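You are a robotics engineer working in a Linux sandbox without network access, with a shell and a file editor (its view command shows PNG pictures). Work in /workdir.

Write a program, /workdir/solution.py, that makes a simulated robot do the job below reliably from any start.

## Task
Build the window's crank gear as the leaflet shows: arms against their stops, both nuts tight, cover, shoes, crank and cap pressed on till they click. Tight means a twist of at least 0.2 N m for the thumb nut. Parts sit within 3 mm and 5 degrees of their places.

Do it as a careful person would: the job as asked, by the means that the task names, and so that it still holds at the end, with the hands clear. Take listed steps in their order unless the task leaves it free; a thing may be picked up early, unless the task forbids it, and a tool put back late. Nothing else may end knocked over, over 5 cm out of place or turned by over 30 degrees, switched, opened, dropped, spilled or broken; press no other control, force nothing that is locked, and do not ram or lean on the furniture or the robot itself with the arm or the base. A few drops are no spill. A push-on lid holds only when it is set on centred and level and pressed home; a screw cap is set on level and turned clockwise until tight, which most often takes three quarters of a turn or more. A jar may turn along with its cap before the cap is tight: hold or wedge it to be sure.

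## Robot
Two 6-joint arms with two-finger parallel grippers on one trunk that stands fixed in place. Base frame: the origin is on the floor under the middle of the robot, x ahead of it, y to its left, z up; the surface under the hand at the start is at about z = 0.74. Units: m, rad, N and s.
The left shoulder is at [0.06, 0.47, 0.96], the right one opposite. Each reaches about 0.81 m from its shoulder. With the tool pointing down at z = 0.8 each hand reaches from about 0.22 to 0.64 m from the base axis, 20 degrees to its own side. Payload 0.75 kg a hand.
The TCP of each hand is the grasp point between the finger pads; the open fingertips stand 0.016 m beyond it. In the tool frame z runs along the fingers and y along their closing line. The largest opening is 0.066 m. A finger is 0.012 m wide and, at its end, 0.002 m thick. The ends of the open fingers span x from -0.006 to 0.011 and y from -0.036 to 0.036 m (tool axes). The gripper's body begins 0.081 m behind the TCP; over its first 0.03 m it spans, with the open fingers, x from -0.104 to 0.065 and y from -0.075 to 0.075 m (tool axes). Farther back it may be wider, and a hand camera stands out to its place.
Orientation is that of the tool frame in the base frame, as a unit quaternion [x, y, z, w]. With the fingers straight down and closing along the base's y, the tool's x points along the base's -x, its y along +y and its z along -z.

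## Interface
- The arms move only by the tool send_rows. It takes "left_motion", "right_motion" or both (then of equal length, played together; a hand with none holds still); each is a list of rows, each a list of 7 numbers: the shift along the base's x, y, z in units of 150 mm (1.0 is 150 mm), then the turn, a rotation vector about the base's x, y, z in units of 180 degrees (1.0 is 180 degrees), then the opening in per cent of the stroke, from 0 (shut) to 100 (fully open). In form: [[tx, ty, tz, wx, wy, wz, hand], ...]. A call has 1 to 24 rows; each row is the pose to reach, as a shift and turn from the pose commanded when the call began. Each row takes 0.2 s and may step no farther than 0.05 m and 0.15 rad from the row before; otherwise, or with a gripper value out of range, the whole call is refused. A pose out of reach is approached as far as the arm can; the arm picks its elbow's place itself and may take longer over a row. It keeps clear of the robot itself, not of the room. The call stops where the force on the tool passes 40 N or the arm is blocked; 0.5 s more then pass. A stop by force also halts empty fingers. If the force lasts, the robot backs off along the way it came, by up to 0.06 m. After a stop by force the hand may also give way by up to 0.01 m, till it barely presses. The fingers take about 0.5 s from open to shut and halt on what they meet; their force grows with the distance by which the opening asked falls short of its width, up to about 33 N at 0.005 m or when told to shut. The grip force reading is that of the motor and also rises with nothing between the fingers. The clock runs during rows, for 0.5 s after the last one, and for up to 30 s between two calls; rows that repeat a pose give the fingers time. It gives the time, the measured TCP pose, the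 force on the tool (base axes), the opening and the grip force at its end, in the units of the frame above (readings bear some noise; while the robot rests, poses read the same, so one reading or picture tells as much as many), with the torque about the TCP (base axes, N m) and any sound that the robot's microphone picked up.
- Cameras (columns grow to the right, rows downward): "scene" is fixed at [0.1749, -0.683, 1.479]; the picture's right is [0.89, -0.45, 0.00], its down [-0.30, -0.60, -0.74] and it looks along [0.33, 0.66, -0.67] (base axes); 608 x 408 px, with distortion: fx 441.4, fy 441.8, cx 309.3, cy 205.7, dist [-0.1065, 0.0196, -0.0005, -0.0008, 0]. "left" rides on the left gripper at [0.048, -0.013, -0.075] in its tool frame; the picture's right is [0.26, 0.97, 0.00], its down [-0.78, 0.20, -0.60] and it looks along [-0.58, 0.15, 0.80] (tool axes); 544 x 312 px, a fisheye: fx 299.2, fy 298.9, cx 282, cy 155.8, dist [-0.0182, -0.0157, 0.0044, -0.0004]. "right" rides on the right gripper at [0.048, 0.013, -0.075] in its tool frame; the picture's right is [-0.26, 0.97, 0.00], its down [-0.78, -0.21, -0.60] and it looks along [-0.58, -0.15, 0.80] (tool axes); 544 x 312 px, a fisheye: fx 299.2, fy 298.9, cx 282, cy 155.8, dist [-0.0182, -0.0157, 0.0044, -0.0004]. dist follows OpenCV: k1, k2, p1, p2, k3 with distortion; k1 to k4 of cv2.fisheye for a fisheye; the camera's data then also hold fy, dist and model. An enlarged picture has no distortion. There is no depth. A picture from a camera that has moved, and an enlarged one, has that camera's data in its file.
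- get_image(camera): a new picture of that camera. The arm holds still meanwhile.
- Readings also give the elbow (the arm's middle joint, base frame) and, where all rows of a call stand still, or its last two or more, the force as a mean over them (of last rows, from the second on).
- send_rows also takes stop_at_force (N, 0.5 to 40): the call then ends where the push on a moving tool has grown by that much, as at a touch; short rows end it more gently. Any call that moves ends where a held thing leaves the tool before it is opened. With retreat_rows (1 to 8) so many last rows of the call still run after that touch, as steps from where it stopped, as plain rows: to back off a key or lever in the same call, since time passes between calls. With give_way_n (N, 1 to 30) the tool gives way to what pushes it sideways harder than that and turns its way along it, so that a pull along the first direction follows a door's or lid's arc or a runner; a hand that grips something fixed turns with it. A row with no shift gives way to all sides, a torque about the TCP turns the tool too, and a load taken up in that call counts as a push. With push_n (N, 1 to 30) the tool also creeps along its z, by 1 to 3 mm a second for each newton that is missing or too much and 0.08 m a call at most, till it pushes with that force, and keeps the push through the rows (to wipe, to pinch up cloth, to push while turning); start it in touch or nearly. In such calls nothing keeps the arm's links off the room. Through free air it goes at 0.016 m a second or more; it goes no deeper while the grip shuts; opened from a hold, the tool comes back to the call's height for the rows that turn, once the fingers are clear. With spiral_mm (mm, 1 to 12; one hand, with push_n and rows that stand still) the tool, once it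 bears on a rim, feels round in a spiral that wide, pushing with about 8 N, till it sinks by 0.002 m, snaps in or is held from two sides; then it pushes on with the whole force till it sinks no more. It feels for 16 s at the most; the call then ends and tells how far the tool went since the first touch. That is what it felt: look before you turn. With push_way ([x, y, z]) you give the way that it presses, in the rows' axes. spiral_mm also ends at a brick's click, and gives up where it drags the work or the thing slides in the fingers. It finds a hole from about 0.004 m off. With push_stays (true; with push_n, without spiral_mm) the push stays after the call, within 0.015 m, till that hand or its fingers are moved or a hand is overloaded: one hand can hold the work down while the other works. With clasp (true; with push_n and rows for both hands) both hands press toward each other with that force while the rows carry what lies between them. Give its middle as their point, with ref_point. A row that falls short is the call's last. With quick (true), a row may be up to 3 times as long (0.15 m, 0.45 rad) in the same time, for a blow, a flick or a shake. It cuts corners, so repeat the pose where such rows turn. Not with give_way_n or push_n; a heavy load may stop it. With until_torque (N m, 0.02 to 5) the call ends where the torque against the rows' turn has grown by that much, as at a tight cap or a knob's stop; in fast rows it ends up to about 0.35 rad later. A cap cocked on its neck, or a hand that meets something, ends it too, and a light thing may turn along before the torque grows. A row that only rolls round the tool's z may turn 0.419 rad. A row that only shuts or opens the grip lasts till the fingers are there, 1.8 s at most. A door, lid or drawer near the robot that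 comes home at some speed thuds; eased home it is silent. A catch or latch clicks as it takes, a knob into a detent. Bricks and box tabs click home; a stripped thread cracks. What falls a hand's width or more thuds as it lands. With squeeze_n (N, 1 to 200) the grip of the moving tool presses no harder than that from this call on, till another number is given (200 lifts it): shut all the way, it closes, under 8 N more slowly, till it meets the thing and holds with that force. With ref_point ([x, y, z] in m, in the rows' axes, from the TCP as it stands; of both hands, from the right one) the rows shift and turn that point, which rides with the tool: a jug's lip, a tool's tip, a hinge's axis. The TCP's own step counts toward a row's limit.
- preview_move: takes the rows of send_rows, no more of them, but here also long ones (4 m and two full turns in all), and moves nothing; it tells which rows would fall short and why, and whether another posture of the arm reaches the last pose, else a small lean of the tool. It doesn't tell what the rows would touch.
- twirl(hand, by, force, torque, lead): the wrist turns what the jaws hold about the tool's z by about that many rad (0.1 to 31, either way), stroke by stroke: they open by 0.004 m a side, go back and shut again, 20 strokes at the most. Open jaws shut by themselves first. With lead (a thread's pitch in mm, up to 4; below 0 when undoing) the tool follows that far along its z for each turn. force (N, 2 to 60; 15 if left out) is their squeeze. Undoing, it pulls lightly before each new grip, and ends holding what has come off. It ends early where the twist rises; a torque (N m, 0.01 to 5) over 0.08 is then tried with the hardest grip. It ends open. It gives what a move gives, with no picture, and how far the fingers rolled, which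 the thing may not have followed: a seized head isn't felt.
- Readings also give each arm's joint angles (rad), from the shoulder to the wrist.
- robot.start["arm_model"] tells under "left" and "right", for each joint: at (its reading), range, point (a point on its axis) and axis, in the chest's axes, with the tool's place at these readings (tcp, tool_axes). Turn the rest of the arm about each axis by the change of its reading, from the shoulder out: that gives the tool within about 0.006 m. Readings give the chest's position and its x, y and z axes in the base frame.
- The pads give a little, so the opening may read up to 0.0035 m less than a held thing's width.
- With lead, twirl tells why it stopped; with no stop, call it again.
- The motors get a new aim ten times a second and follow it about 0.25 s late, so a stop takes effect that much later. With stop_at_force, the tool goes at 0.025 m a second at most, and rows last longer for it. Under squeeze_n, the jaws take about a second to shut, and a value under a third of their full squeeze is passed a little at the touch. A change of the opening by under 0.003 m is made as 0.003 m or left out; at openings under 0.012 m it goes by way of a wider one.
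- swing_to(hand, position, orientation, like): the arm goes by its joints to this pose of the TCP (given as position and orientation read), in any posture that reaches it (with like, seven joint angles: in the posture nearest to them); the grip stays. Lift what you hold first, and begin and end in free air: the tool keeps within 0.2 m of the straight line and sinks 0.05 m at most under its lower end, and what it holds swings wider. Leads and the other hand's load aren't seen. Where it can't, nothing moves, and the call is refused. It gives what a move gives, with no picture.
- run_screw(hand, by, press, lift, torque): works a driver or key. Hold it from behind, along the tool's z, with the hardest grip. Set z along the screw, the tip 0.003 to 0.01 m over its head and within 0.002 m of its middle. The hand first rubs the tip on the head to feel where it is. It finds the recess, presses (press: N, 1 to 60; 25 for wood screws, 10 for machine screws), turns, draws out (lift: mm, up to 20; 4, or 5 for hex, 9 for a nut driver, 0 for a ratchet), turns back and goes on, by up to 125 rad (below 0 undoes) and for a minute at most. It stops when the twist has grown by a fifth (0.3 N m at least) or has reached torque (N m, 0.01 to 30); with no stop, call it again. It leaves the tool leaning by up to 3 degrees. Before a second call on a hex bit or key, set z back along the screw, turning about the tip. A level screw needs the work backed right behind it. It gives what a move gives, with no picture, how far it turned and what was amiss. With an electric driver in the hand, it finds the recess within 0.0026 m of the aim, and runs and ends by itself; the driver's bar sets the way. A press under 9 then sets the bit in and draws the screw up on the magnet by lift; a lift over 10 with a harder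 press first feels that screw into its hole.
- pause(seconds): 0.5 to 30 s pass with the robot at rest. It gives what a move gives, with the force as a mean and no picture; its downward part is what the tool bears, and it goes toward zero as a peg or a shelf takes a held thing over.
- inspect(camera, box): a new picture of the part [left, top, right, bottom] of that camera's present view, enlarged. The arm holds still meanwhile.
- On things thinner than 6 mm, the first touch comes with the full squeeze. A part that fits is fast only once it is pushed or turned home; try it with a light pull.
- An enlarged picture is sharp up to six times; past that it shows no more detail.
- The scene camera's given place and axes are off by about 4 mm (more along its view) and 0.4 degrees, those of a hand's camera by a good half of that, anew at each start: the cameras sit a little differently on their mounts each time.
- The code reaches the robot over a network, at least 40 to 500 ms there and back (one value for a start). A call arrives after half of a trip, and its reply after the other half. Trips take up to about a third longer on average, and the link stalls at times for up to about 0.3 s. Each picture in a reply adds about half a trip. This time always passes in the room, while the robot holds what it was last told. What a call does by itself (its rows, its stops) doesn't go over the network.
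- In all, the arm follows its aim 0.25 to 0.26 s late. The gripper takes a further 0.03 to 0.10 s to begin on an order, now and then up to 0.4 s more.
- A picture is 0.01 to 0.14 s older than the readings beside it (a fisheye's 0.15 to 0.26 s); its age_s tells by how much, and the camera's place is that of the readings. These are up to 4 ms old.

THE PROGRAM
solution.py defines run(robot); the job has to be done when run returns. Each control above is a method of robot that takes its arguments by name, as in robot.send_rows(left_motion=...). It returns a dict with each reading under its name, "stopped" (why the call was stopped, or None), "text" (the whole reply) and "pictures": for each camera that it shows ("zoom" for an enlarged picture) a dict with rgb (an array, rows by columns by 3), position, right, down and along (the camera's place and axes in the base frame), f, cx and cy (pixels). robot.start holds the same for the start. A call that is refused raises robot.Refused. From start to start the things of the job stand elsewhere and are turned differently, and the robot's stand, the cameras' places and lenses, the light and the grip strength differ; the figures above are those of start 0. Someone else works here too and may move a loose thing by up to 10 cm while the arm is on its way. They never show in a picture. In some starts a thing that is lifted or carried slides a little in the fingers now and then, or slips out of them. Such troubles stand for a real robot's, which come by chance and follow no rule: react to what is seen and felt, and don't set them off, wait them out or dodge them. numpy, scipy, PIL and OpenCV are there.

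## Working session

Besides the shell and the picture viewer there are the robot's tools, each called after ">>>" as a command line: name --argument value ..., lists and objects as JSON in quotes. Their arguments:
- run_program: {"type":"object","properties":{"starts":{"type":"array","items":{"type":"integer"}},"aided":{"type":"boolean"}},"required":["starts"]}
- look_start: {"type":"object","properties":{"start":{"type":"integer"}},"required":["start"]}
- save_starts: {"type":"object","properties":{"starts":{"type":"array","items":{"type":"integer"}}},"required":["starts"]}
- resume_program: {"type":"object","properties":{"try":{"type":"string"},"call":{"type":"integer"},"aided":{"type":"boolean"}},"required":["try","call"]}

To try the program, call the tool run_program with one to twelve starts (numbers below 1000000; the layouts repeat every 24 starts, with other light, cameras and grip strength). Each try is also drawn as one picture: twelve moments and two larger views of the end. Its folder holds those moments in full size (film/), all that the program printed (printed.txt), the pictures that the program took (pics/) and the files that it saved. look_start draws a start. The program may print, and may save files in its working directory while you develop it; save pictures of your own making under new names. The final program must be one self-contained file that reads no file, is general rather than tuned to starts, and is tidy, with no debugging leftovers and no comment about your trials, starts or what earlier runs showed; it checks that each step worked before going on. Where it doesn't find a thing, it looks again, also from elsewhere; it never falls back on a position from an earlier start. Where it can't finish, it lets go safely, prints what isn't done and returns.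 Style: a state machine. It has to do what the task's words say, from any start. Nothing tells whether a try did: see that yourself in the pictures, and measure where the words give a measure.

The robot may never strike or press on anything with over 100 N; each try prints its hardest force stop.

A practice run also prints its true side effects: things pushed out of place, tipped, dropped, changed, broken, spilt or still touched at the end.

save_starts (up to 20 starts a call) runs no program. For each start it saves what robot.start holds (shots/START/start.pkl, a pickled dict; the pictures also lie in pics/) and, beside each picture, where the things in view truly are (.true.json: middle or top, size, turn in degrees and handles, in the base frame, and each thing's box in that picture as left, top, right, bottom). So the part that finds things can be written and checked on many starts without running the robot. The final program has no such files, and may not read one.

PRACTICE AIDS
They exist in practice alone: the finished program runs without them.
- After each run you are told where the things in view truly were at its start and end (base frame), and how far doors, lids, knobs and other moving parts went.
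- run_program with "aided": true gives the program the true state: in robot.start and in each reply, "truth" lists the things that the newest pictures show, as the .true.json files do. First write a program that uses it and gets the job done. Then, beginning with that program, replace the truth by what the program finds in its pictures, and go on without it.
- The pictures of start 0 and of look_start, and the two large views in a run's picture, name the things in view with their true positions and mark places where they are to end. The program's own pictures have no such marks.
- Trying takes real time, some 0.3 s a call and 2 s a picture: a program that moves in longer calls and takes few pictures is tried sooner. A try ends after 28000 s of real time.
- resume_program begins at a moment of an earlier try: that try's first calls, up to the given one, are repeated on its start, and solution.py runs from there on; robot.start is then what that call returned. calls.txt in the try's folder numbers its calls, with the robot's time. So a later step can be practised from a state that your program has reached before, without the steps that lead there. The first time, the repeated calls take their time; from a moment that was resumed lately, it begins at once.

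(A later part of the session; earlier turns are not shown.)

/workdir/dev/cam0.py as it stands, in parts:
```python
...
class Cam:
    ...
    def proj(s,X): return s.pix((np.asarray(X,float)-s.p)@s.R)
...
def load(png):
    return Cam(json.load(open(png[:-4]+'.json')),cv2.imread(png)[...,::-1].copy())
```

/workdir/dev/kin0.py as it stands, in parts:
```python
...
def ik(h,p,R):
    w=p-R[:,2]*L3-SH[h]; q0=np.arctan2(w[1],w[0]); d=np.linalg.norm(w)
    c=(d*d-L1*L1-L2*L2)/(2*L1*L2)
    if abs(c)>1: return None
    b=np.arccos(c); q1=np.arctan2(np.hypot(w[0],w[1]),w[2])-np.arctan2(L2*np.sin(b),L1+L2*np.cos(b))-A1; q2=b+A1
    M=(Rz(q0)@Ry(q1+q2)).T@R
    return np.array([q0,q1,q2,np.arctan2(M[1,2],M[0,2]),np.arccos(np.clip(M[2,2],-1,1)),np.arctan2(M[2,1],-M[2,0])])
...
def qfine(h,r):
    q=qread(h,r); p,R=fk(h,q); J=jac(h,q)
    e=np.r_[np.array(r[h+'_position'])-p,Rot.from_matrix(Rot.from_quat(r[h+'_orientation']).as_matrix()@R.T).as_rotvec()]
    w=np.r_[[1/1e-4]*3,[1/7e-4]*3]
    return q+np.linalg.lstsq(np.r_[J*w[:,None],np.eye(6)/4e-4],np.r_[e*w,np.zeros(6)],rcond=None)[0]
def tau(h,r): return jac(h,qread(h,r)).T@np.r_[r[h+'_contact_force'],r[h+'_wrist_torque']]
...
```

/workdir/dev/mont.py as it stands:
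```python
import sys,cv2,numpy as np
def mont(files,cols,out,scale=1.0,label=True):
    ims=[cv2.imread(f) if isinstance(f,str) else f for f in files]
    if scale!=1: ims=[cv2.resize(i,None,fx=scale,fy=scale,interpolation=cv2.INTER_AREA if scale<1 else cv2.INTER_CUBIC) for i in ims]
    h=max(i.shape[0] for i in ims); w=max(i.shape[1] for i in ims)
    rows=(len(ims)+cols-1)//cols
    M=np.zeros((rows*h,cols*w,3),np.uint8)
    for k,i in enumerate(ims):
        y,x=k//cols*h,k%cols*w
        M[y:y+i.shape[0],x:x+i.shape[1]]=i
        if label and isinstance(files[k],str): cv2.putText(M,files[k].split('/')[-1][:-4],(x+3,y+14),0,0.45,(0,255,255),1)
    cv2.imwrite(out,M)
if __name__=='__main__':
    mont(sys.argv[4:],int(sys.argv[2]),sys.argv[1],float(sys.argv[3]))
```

>>> run_program --starts '[0,4,7]' --aided true

```text
start 0: the program ran to its end; ended at 64 s after 36 calls; force stops 0; side effects: none; picture: runs/008_start0/film.png
truly, at the start (base frame, m): pivot bushing middle [0.626, 0.18, 0.749], turned 168.0 degrees; toothed window arm middle [0.328, -0.254, 0.746], turned -95.0 degrees; spacer ring middle [0.632, -0.302, 0.744], turned -59.0 degrees; pivot bushing middle [0.451, -0.109, 0.749], turned 104.0 degrees; toothed window arm middle [0.455, -0.262, 0.746], turned -77.0 degrees; spacer ring middle [0.406, -0.116, 0.744], turned -100.0 degrees; bronze foot bearing middle [0.423, 0.126, 0.746], turned 40.0 degrees; pinion spindle middle [0.632, 0.024, 0.776], turned -155.0 degrees; gear top plate middle [0.316, 0.164, 0.748], turned -114.0 degrees; spindle collar middle [0.417, 0.205, 0.747], turned -23.0 degrees; track shoe middle [0.644, -0.164, 0.746], turned -63.0 degrees; thumb nut middle [0.434, 0.022, 0.747], turned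 13.0 degrees; track shoe middle [0.704, -0.32, 0.746], turned 6.0 degrees; thumb nut middle [0.475, -0.021, 0.747], turned 173.0 degrees; gear cover middle [0.323, -0.061, 0.752], turned -86.0 degrees; spare window crank middle [0.471, 0.209, 0.755], turned -103.0 degrees
truly, at the end (base frame, m): pivot bushing middle [0.626, 0.18, 0.749], turned 168.0 degrees; toothed window arm middle [0.328, -0.254, 0.746], turned -95.0 degrees; spacer ring middle [0.632, -0.302, 0.744], turned -59.0 degrees; pivot bushing middle [0.451, -0.109, 0.749], turned 104.0 degrees; toothed window arm middle [0.455, -0.262, 0.746], turned -77.0 degrees; spacer ring middle [0.406, -0.116, 0.744], turned -100.0 degrees; bronze foot bearing middle [0.423, 0.126, 0.746], turned 40.0 degrees; pinion spindle middle [0.632, 0.024, 0.776], turned -155.0 degrees; gear top plate middle [0.316, 0.164, 0.748], turned -114.0 degrees; spindle collar middle [0.417, 0.205, 0.747], turned -23.0 degrees; track shoe middle [0.644, -0.164, 0.746], turned -63.0 degrees; thumb nut middle [0.434, 0.022, 0.747], turned 13.0 degrees; track shoe middle [0.704, -0.32, 0.746], turned 6.0 degrees; thumb nut middle [0.475, -0.021, 0.747], turned 173.0 degrees; gear cover middle [0.323, -0.061, 0.752], turned -86.0 degrees; spare window crank middle [0.471, 0.209, 0.755], turned -103.0 degrees

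start 4: the program ran to its end; ended at 9 s after 17 calls; force stops 0; side effects: none; picture: runs/008_start4/film.png
truly, at the start (base frame, m): pivot bushing middle [0.388, -0.007, 0.749], turned -136.0 degrees; toothed window arm middle [0.323, -0.287, 0.746], turned -86.0 degrees; spacer ring middle [0.678, -0.279, 0.744], turned 118.0 degrees; pivot bushing middle [0.433, 0.002, 0.749], turned 16.0 degrees; toothed window arm middle [0.436, -0.286, 0.746], turned -93.0 degrees; spacer ring middle [0.266, -0.114, 0.744], turned -93.0 degrees; bronze foot bearing middle [0.394, -0.137, 0.746], turned 120.0 degrees; pinion spindle middle [0.458, 0.195, 0.776], turned 43.0 degrees; gear top plate middle [0.36, 0.177, 0.748], turned -90.0 degrees; spindle collar middle [0.436, -0.134, 0.747], turned -57.0 degrees; track shoe middle [0.564, -0.278, 0.746], turned -117.0 degrees; thumb nut middle [0.421, -0.069, 0.747], turned 4.0 degrees; track shoe middle [0.686, -0.35, 0.746], turned -63.0 degrees; thumb nut middle [0.478, -0.081, 0.747], turned -46.0 degrees; gear cover middle [0.328, -0.099, 0.752], turned -90.0 degrees; spare window crank middle [0.422, 0.118, 0.755], turned -86.0 degrees
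truly, at the end (base frame, m): pivot bushing middle [0.388, -0.007, 0.749], turned -136.0 degrees; toothed window arm middle [0.323, -0.287, 0.746], turned -86.0 degrees; spacer ring middle [0.678, -0.279, 0.744], turned 118.0 degrees; pivot bushing middle [0.433, 0.002, 0.749], turned 16.0 degrees; toothed window arm middle [0.436, -0.286, 0.746], turned -93.0 degrees; spacer ring middle [0.266, -0.114, 0.744], turned -93.0 degrees; bronze foot bearing middle [0.394, -0.137, 0.746], turned 120.0 degrees; pinion spindle middle [0.458, 0.195, 0.776], turned 43.0 degrees; gear top plate middle [0.36, 0.177, 0.748], turned -90.0 degrees; spindle collar middle [0.436, -0.134, 0.747], turned -57.0 degrees; track shoe middle [0.564, -0.278, 0.746], turned -117.0 degrees; thumb nut middle [0.421, -0.069, 0.747], turned 4.0 degrees; track shoe middle [0.686, -0.35, 0.746], turned -63.0 degrees; thumb nut middle [0.478, -0.081, 0.747], turned -46.0 degrees; gear cover middle [0.328, -0.099, 0.752], turned -90.0 degrees; spare window crank middle [0.422, 0.118, 0.755], turned -86.0 degrees

start 7: the program ran to its end; ended at 14 s after 17 calls; force stops 0; side effects: none; picture: runs/008_start7/film.png
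truly, at the start (base frame, m): pivot bushing middle [0.389, 0.245, 0.749], turned -11.0 degrees; toothed window arm middle [0.313, -0.169, 0.746], turned -77.0 degrees; spacer ring middle [0.632, 0.033, 0.744], turned -107.0 degrees; pivot bushing middle [0.626, 0.12, 0.749], turned 52.0 degrees; toothed window arm middle [0.466, -0.142, 0.746], turned -51.0 degrees; spacer ring middle [0.637, -0.082, 0.744], turned -9.0 degrees; bronze foot bearing middle [0.36, 0.113, 0.746], turned 23.0 degrees; pinion spindle middle [0.634, 0.355, 0.776], turned 72.0 degrees; gear top plate middle [0.321, 0.264, 0.748], turned -87.0 degrees; spindle collar middle [0.441, 0.12, 0.747], turned 74.0 degrees; track shoe middle [0.577, -0.124, 0.746], turned 131.0 degrees; thumb nut middle [0.43, 0.066, 0.747], turned -87.0 degrees; track shoe middle [0.691, -0.208, 0.746], turned -49.0 degrees; thumb nut middle [0.419, 0.0, 0.747], turned 64.0 degrees; gear cover middle [0.301, 0.058, 0.752], turned -87.0 degrees; spare window crank middle [0.53, 0.247, 0.75], turned 2.0 degrees
truly, at the end (base frame, m): pivot bushing middle [0.389, 0.245, 0.749], turned -11.0 degrees; toothed window arm middle [0.313, -0.169, 0.746], turned -77.0 degrees; spacer ring middle [0.632, 0.033, 0.744], turned -107.0 degrees; pivot bushing middle [0.626, 0.12, 0.749], turned 52.0 degrees; toothed window arm middle [0.466, -0.142, 0.746], turned -51.0 degrees; spacer ring middle [0.637, -0.082, 0.744], turned -9.0 degrees; bronze foot bearing middle [0.36, 0.113, 0.746], turned 23.0 degrees; pinion spindle middle [0.634, 0.355, 0.776], turned 72.0 degrees; gear top plate middle [0.321, 0.264, 0.748], turned -87.0 degrees; spindle collar middle [0.441, 0.12, 0.747], turned 74.0 degrees; track shoe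 middle [0.577, -0.124, 0.746], turned 131.0 degrees; thumb nut middle [0.43, 0.066, 0.747], turned -87.0 degrees; track shoe middle [0.691, -0.208, 0.746], turned -49.0 degrees; thumb nut middle [0.419, 0.0, 0.747], turned 64.0 degrees; gear cover middle [0.301, 0.058, 0.752], turned -87.0 degrees; spare window crank middle [0.53, 0.247, 0.75], turned 2.0 degrees
```

```bash
cd /workdir; cat > /tmp/a.py <<'EOF'
import sys,pickle; sys.path.insert(0,'dev')
from kin0 import *
L=pickle.load(open(f'runs/008_start0/log.pkl','rb'))
q0=ik(*L[-19][1]['cmd'])
for n,k,r in L[-19:]:
    print(n,np.round((qfine('right',r)-q0)*1e3,1),np.round(tau('right',r),2),r['right_position'])
EOF
python3 /tmp/a.py; python3 dev/mont.py /tmp/m.png 3 1 runs/008_start0/pics/*zoom.png
```

```text
swing_to [-1.6  7.  22.   7.3  2.2 -1.5] [-0.43 -0.27  1.61 -0.01  1.28  0.08] [0.4948, -0.055, 0.8673]
send_rows [-1.8  8.5 19.1  7.1  2.3 -1.5] [0.7  0.46 2.46 0.27 1.61 0.1 ] [0.4953, -0.0547, 0.8675]
send_rows [-1.4  8.6 18.9  7.2  2.2 -1.5] [0.17 0.4  2.3  0.13 1.51 0.08] [0.4952, -0.0544, 0.8675]
send_rows [-1.3  8.7 19.   6.9  1.3 -2. ] [0.03 0.5  2.39 0.11 1.52 0.09] [0.4953, -0.0543, 0.8675]
send_rows [-1.3  9.2 17.7  6.9  1.8 -2. ] [0.26 0.45 2.05 0.17 1.31 0.12] [0.4954, -0.0542, 0.8676]
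send_rows [-1.3  9.9 17.   6.9  1.7 -2. ] [0.24 0.07 1.69 0.12 1.18 0.07] [0.4955, -0.0541, 0.8676]
send_rows [-1.3  9.9 16.8  7.1  1.2 -2. ] [0.22 0.31 1.7  0.15 1.11 0.09] [0.4956, -0.054, 0.8677]
send_rows [-1.5 10.5 15.5  7.1  1.6 -2. ] [0.32 0.03 1.55 0.17 1.1  0.11] [0.4958, -0.054, 0.8677]
send_rows [-1.4 10.5 15.3  7.1  1.5 -2. ] [-0.15 -0.13  1.36  0.08  1.01  0.1 ] [0.4959, -0.0539, 0.8678]
send_rows [-1.4 11.1 14.1  7.1  1.9 -2. ] [-0.11  0.1   1.44  0.06  0.97  0.11] [0.496, -0.0538, 0.8678]
send_rows [-1.4 11.8 13.3  7.1  1.8 -2. ] [ 0.35 -0.38  0.95  0.18  0.77  0.08] [0.4961, -0.0537, 0.8678]
send_rows [ 0.   1.9 -3.6  0.1  2.7 -1.9] [ 0.21  0.28 -0.2   0.   -0.19 -0.03] [0.5003, -0.0498, 0.8799]
send_rows [ 0.7  1.1 -2.4  1.8  8.2  0.1] [-0.25  0.63  0.5  -0.04  0.21  0.  ] [0.4989, -0.0501, 0.8795]
send_rows [ 0.9  1.3  1.1 -5.2 -0.2  1.7] [-0.19  0.06 -0.28 -0.08 -0.18 -0.05] [0.4998, -0.0504, 0.8789]
send_rows [ 1.3  0.1 -0.4  0.2  2.9  2.1] [0.14 0.73 0.75 0.04 0.3  0.04] [0.4991, -0.0497, 0.8798]
send_rows [ 0.8 -0.5  4.9 -2.9 -4.6  1.8] [-0.04  1.15  0.89 -0.03  0.3  -0.02] [0.4996, -0.0503, 0.8789]
send_rows [ 0.7 -0.3 -0.6  0.   6.8  3.3] [-0.05  0.67  1.52  0.02  0.87  0.06] [0.4989, -0.0504, 0.8798]
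send_rows [ 1.   0.4  9.9 -1.6 -5.9  5.2] [ 0.81  1.93  2.11  0.15  0.88 -0.02] [0.4985, -0.0508, 0.8765]
send_rows [ 1.1  0.4 10.   0.5 -7.7  2.1] [-0.69  0.72  0.79 -0.11  0.31  0.03] [0.4985, -0.0504, 0.8766]
```

View /tmp/m.png

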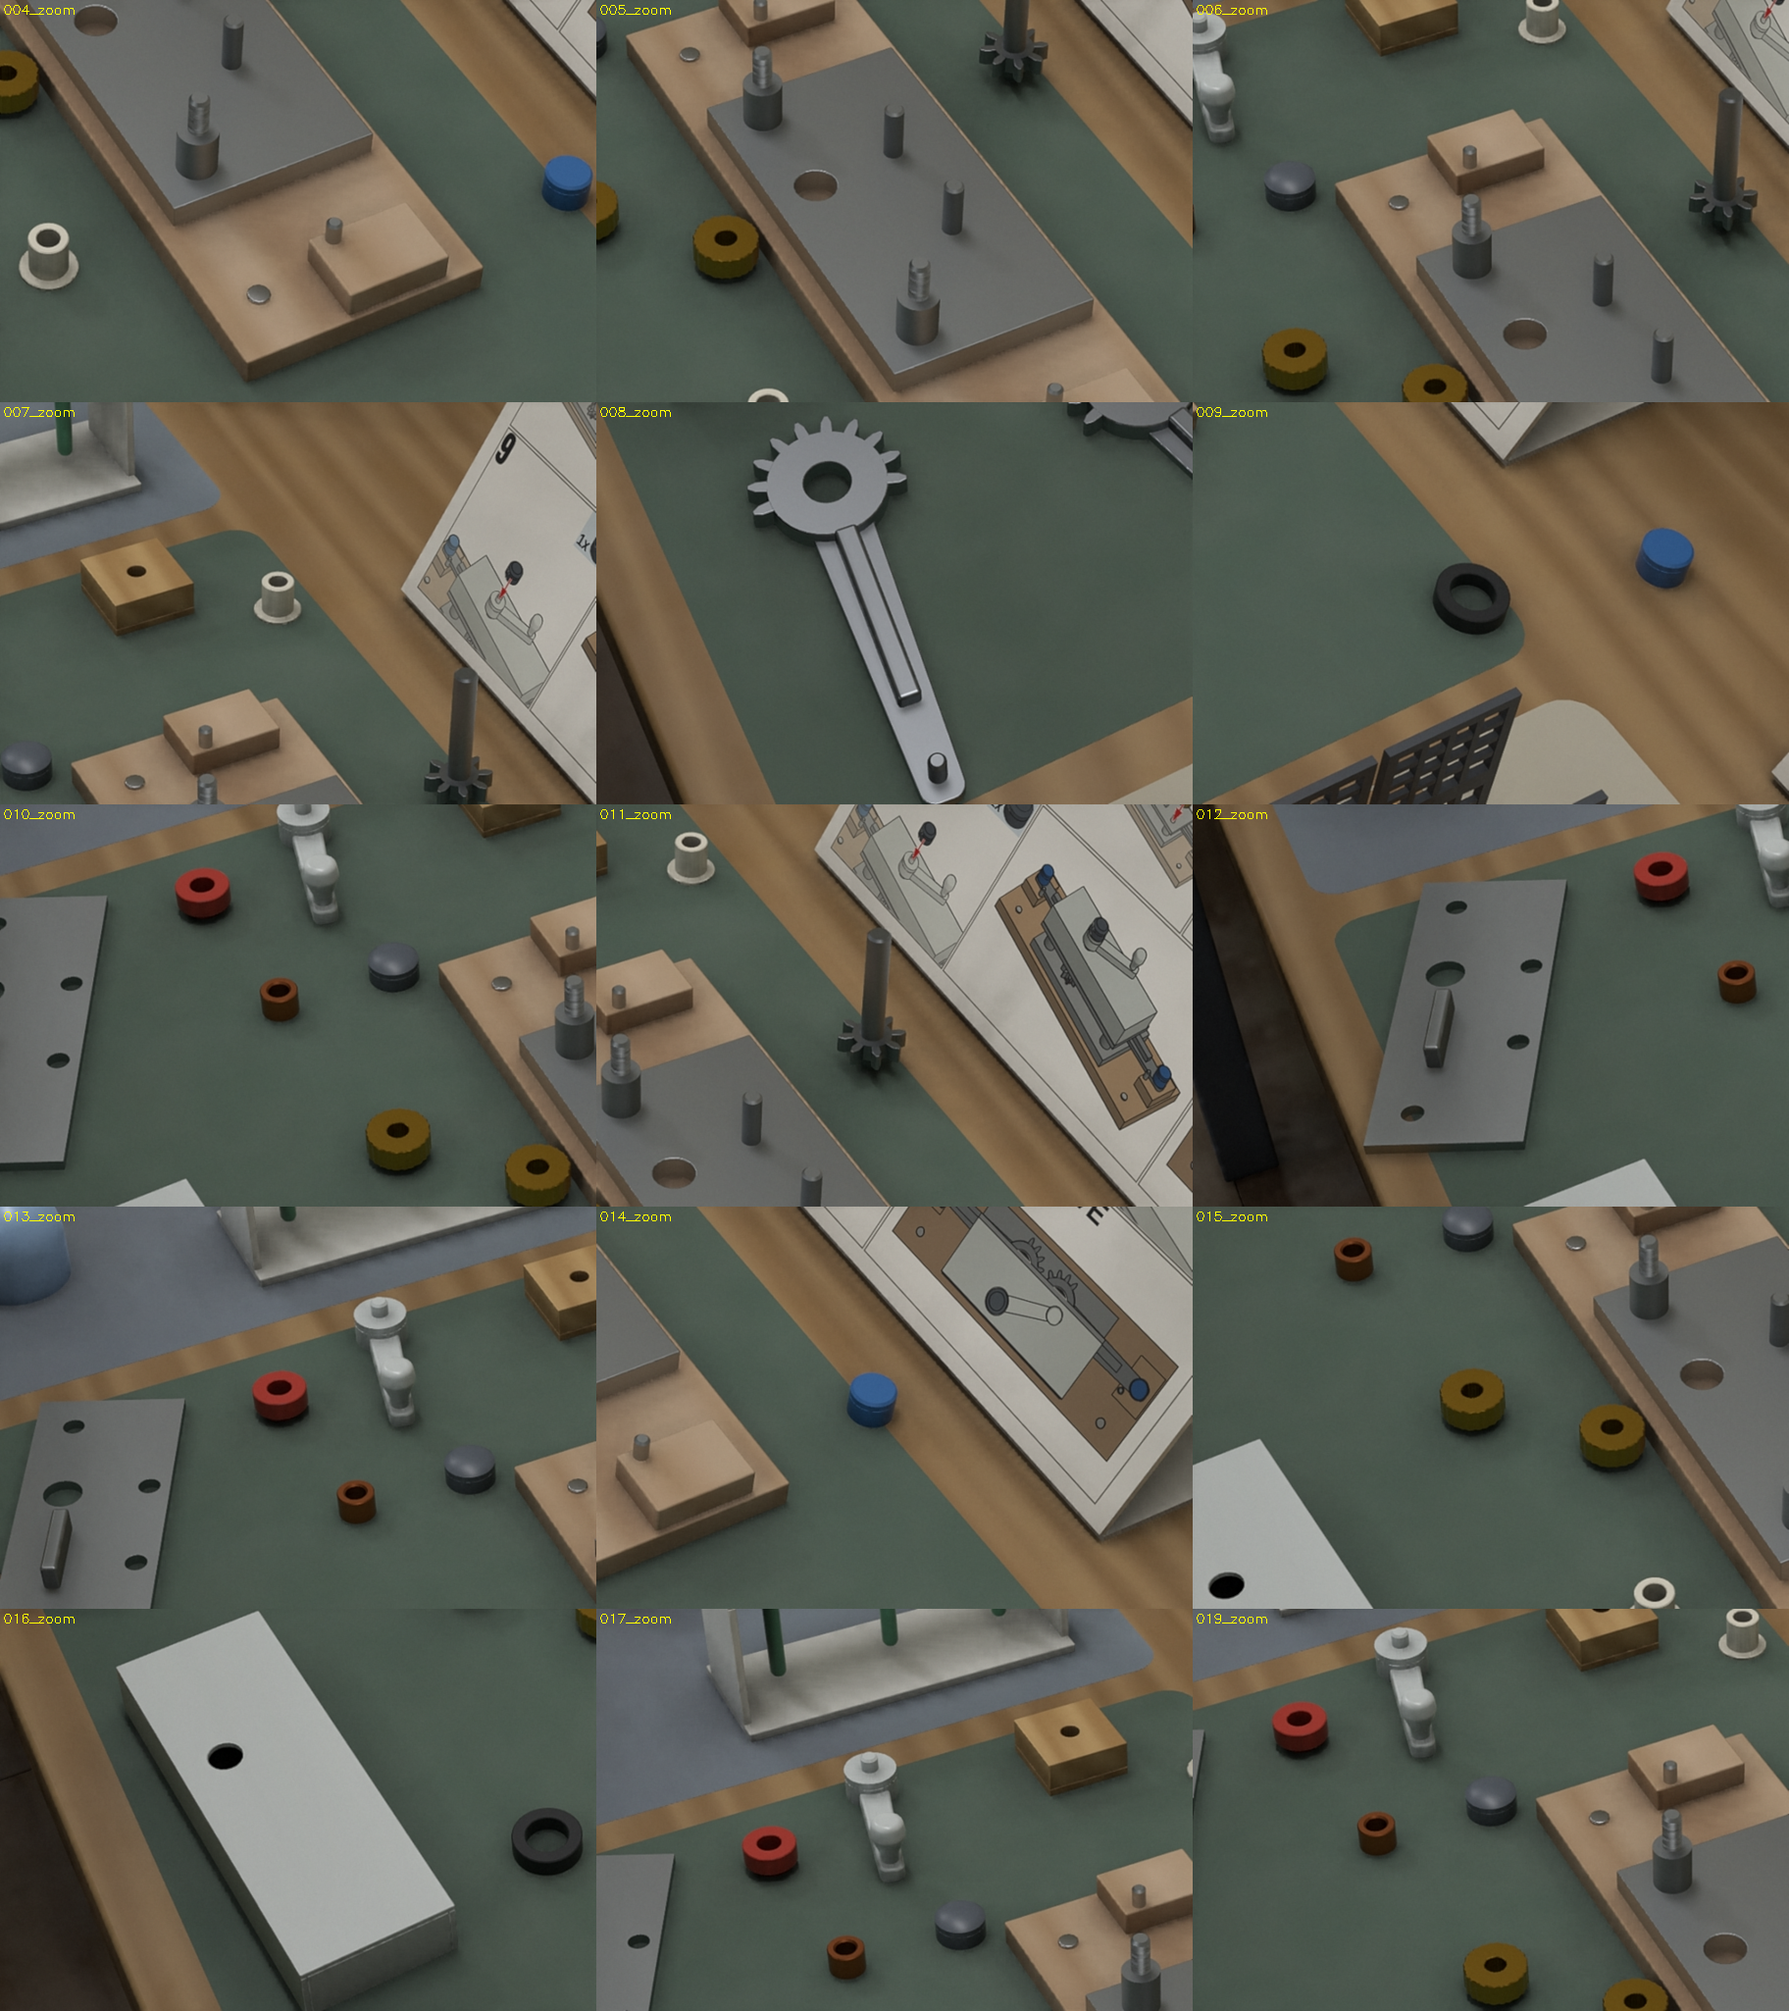

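```bash
cd /workdir
cat > /tmp/o.py <<'EOF'
import sys,glob; sys.path.insert(0,'dev')
from cam0 import *; from mont import mont
def orth(png,c,yaw,w,h,z,res=0.00025):
    cam=load(png); a=np.radians(yaw); ex=np.array([np.cos(a),np.sin(a),0]); ey=np.array([-np.sin(a),np.cos(a),0])
    U,V=np.meshgrid(np.arange(-w,w,res),np.arange(h,-h,-res)); X=np.r_[c,z]+U[...,None]*ex+V[...,None]*ey
    uv=cam.proj(X).astype(np.float32); im=cv2.remap(cam.rgb[...,::-1].copy(),uv[...,0],uv[...,1],cv2.INTER_CUBIC)
    for u in np.arange(-round(w*100),round(w*100)+1):
        for v in np.arange(-round(h*100),round(h*100)+1):
            cv2.circle(im,(int(round((u/100+w)/res)),int(round((h-v/100)/res))),1 if u%5 or v%5 else 2,(0,0,255) if u and v else (0,255,255),-1)
    return im
F=sorted(glob.glob('runs/008_start4/pics/*zoom.png'))
a=[orth(F[1],(.535,-.087),-90,.1,.06,.760),orth(F[0],(.535,-.187),-90,.1,.06,.752),
   orth(F[4],(.323,-.287),-86,.1,.04,.746),orth(F[8],(.36,.177),-90,.1,.04,.745),orth(F[12],(.328,-.099),-90,.1,.04,.764),orth(F[13],(.422,.118),-86,.1,.04,.75)]
cv2.imwrite('/tmp/m.png',np.vstack([np.hstack(a[:2]),np.hstack(a[2:4]),np.hstack(a[4:])]))
F=sorted(glob.glob('runs/008_start7/pics/*zoom.png'))
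print(F)
cr=[cv2.resize(cv2.imread(F[i])[105:305,204:404],None,fx=2,fy=2,interpolation=cv2.INTER_CUBIC) for i in (3,5,6,7,9,10,11,13)]
mont(cr,4,'/tmp/m2.png')
EOF
python3 /tmp/o.py >/dev/null
```

```text
(no output)
```

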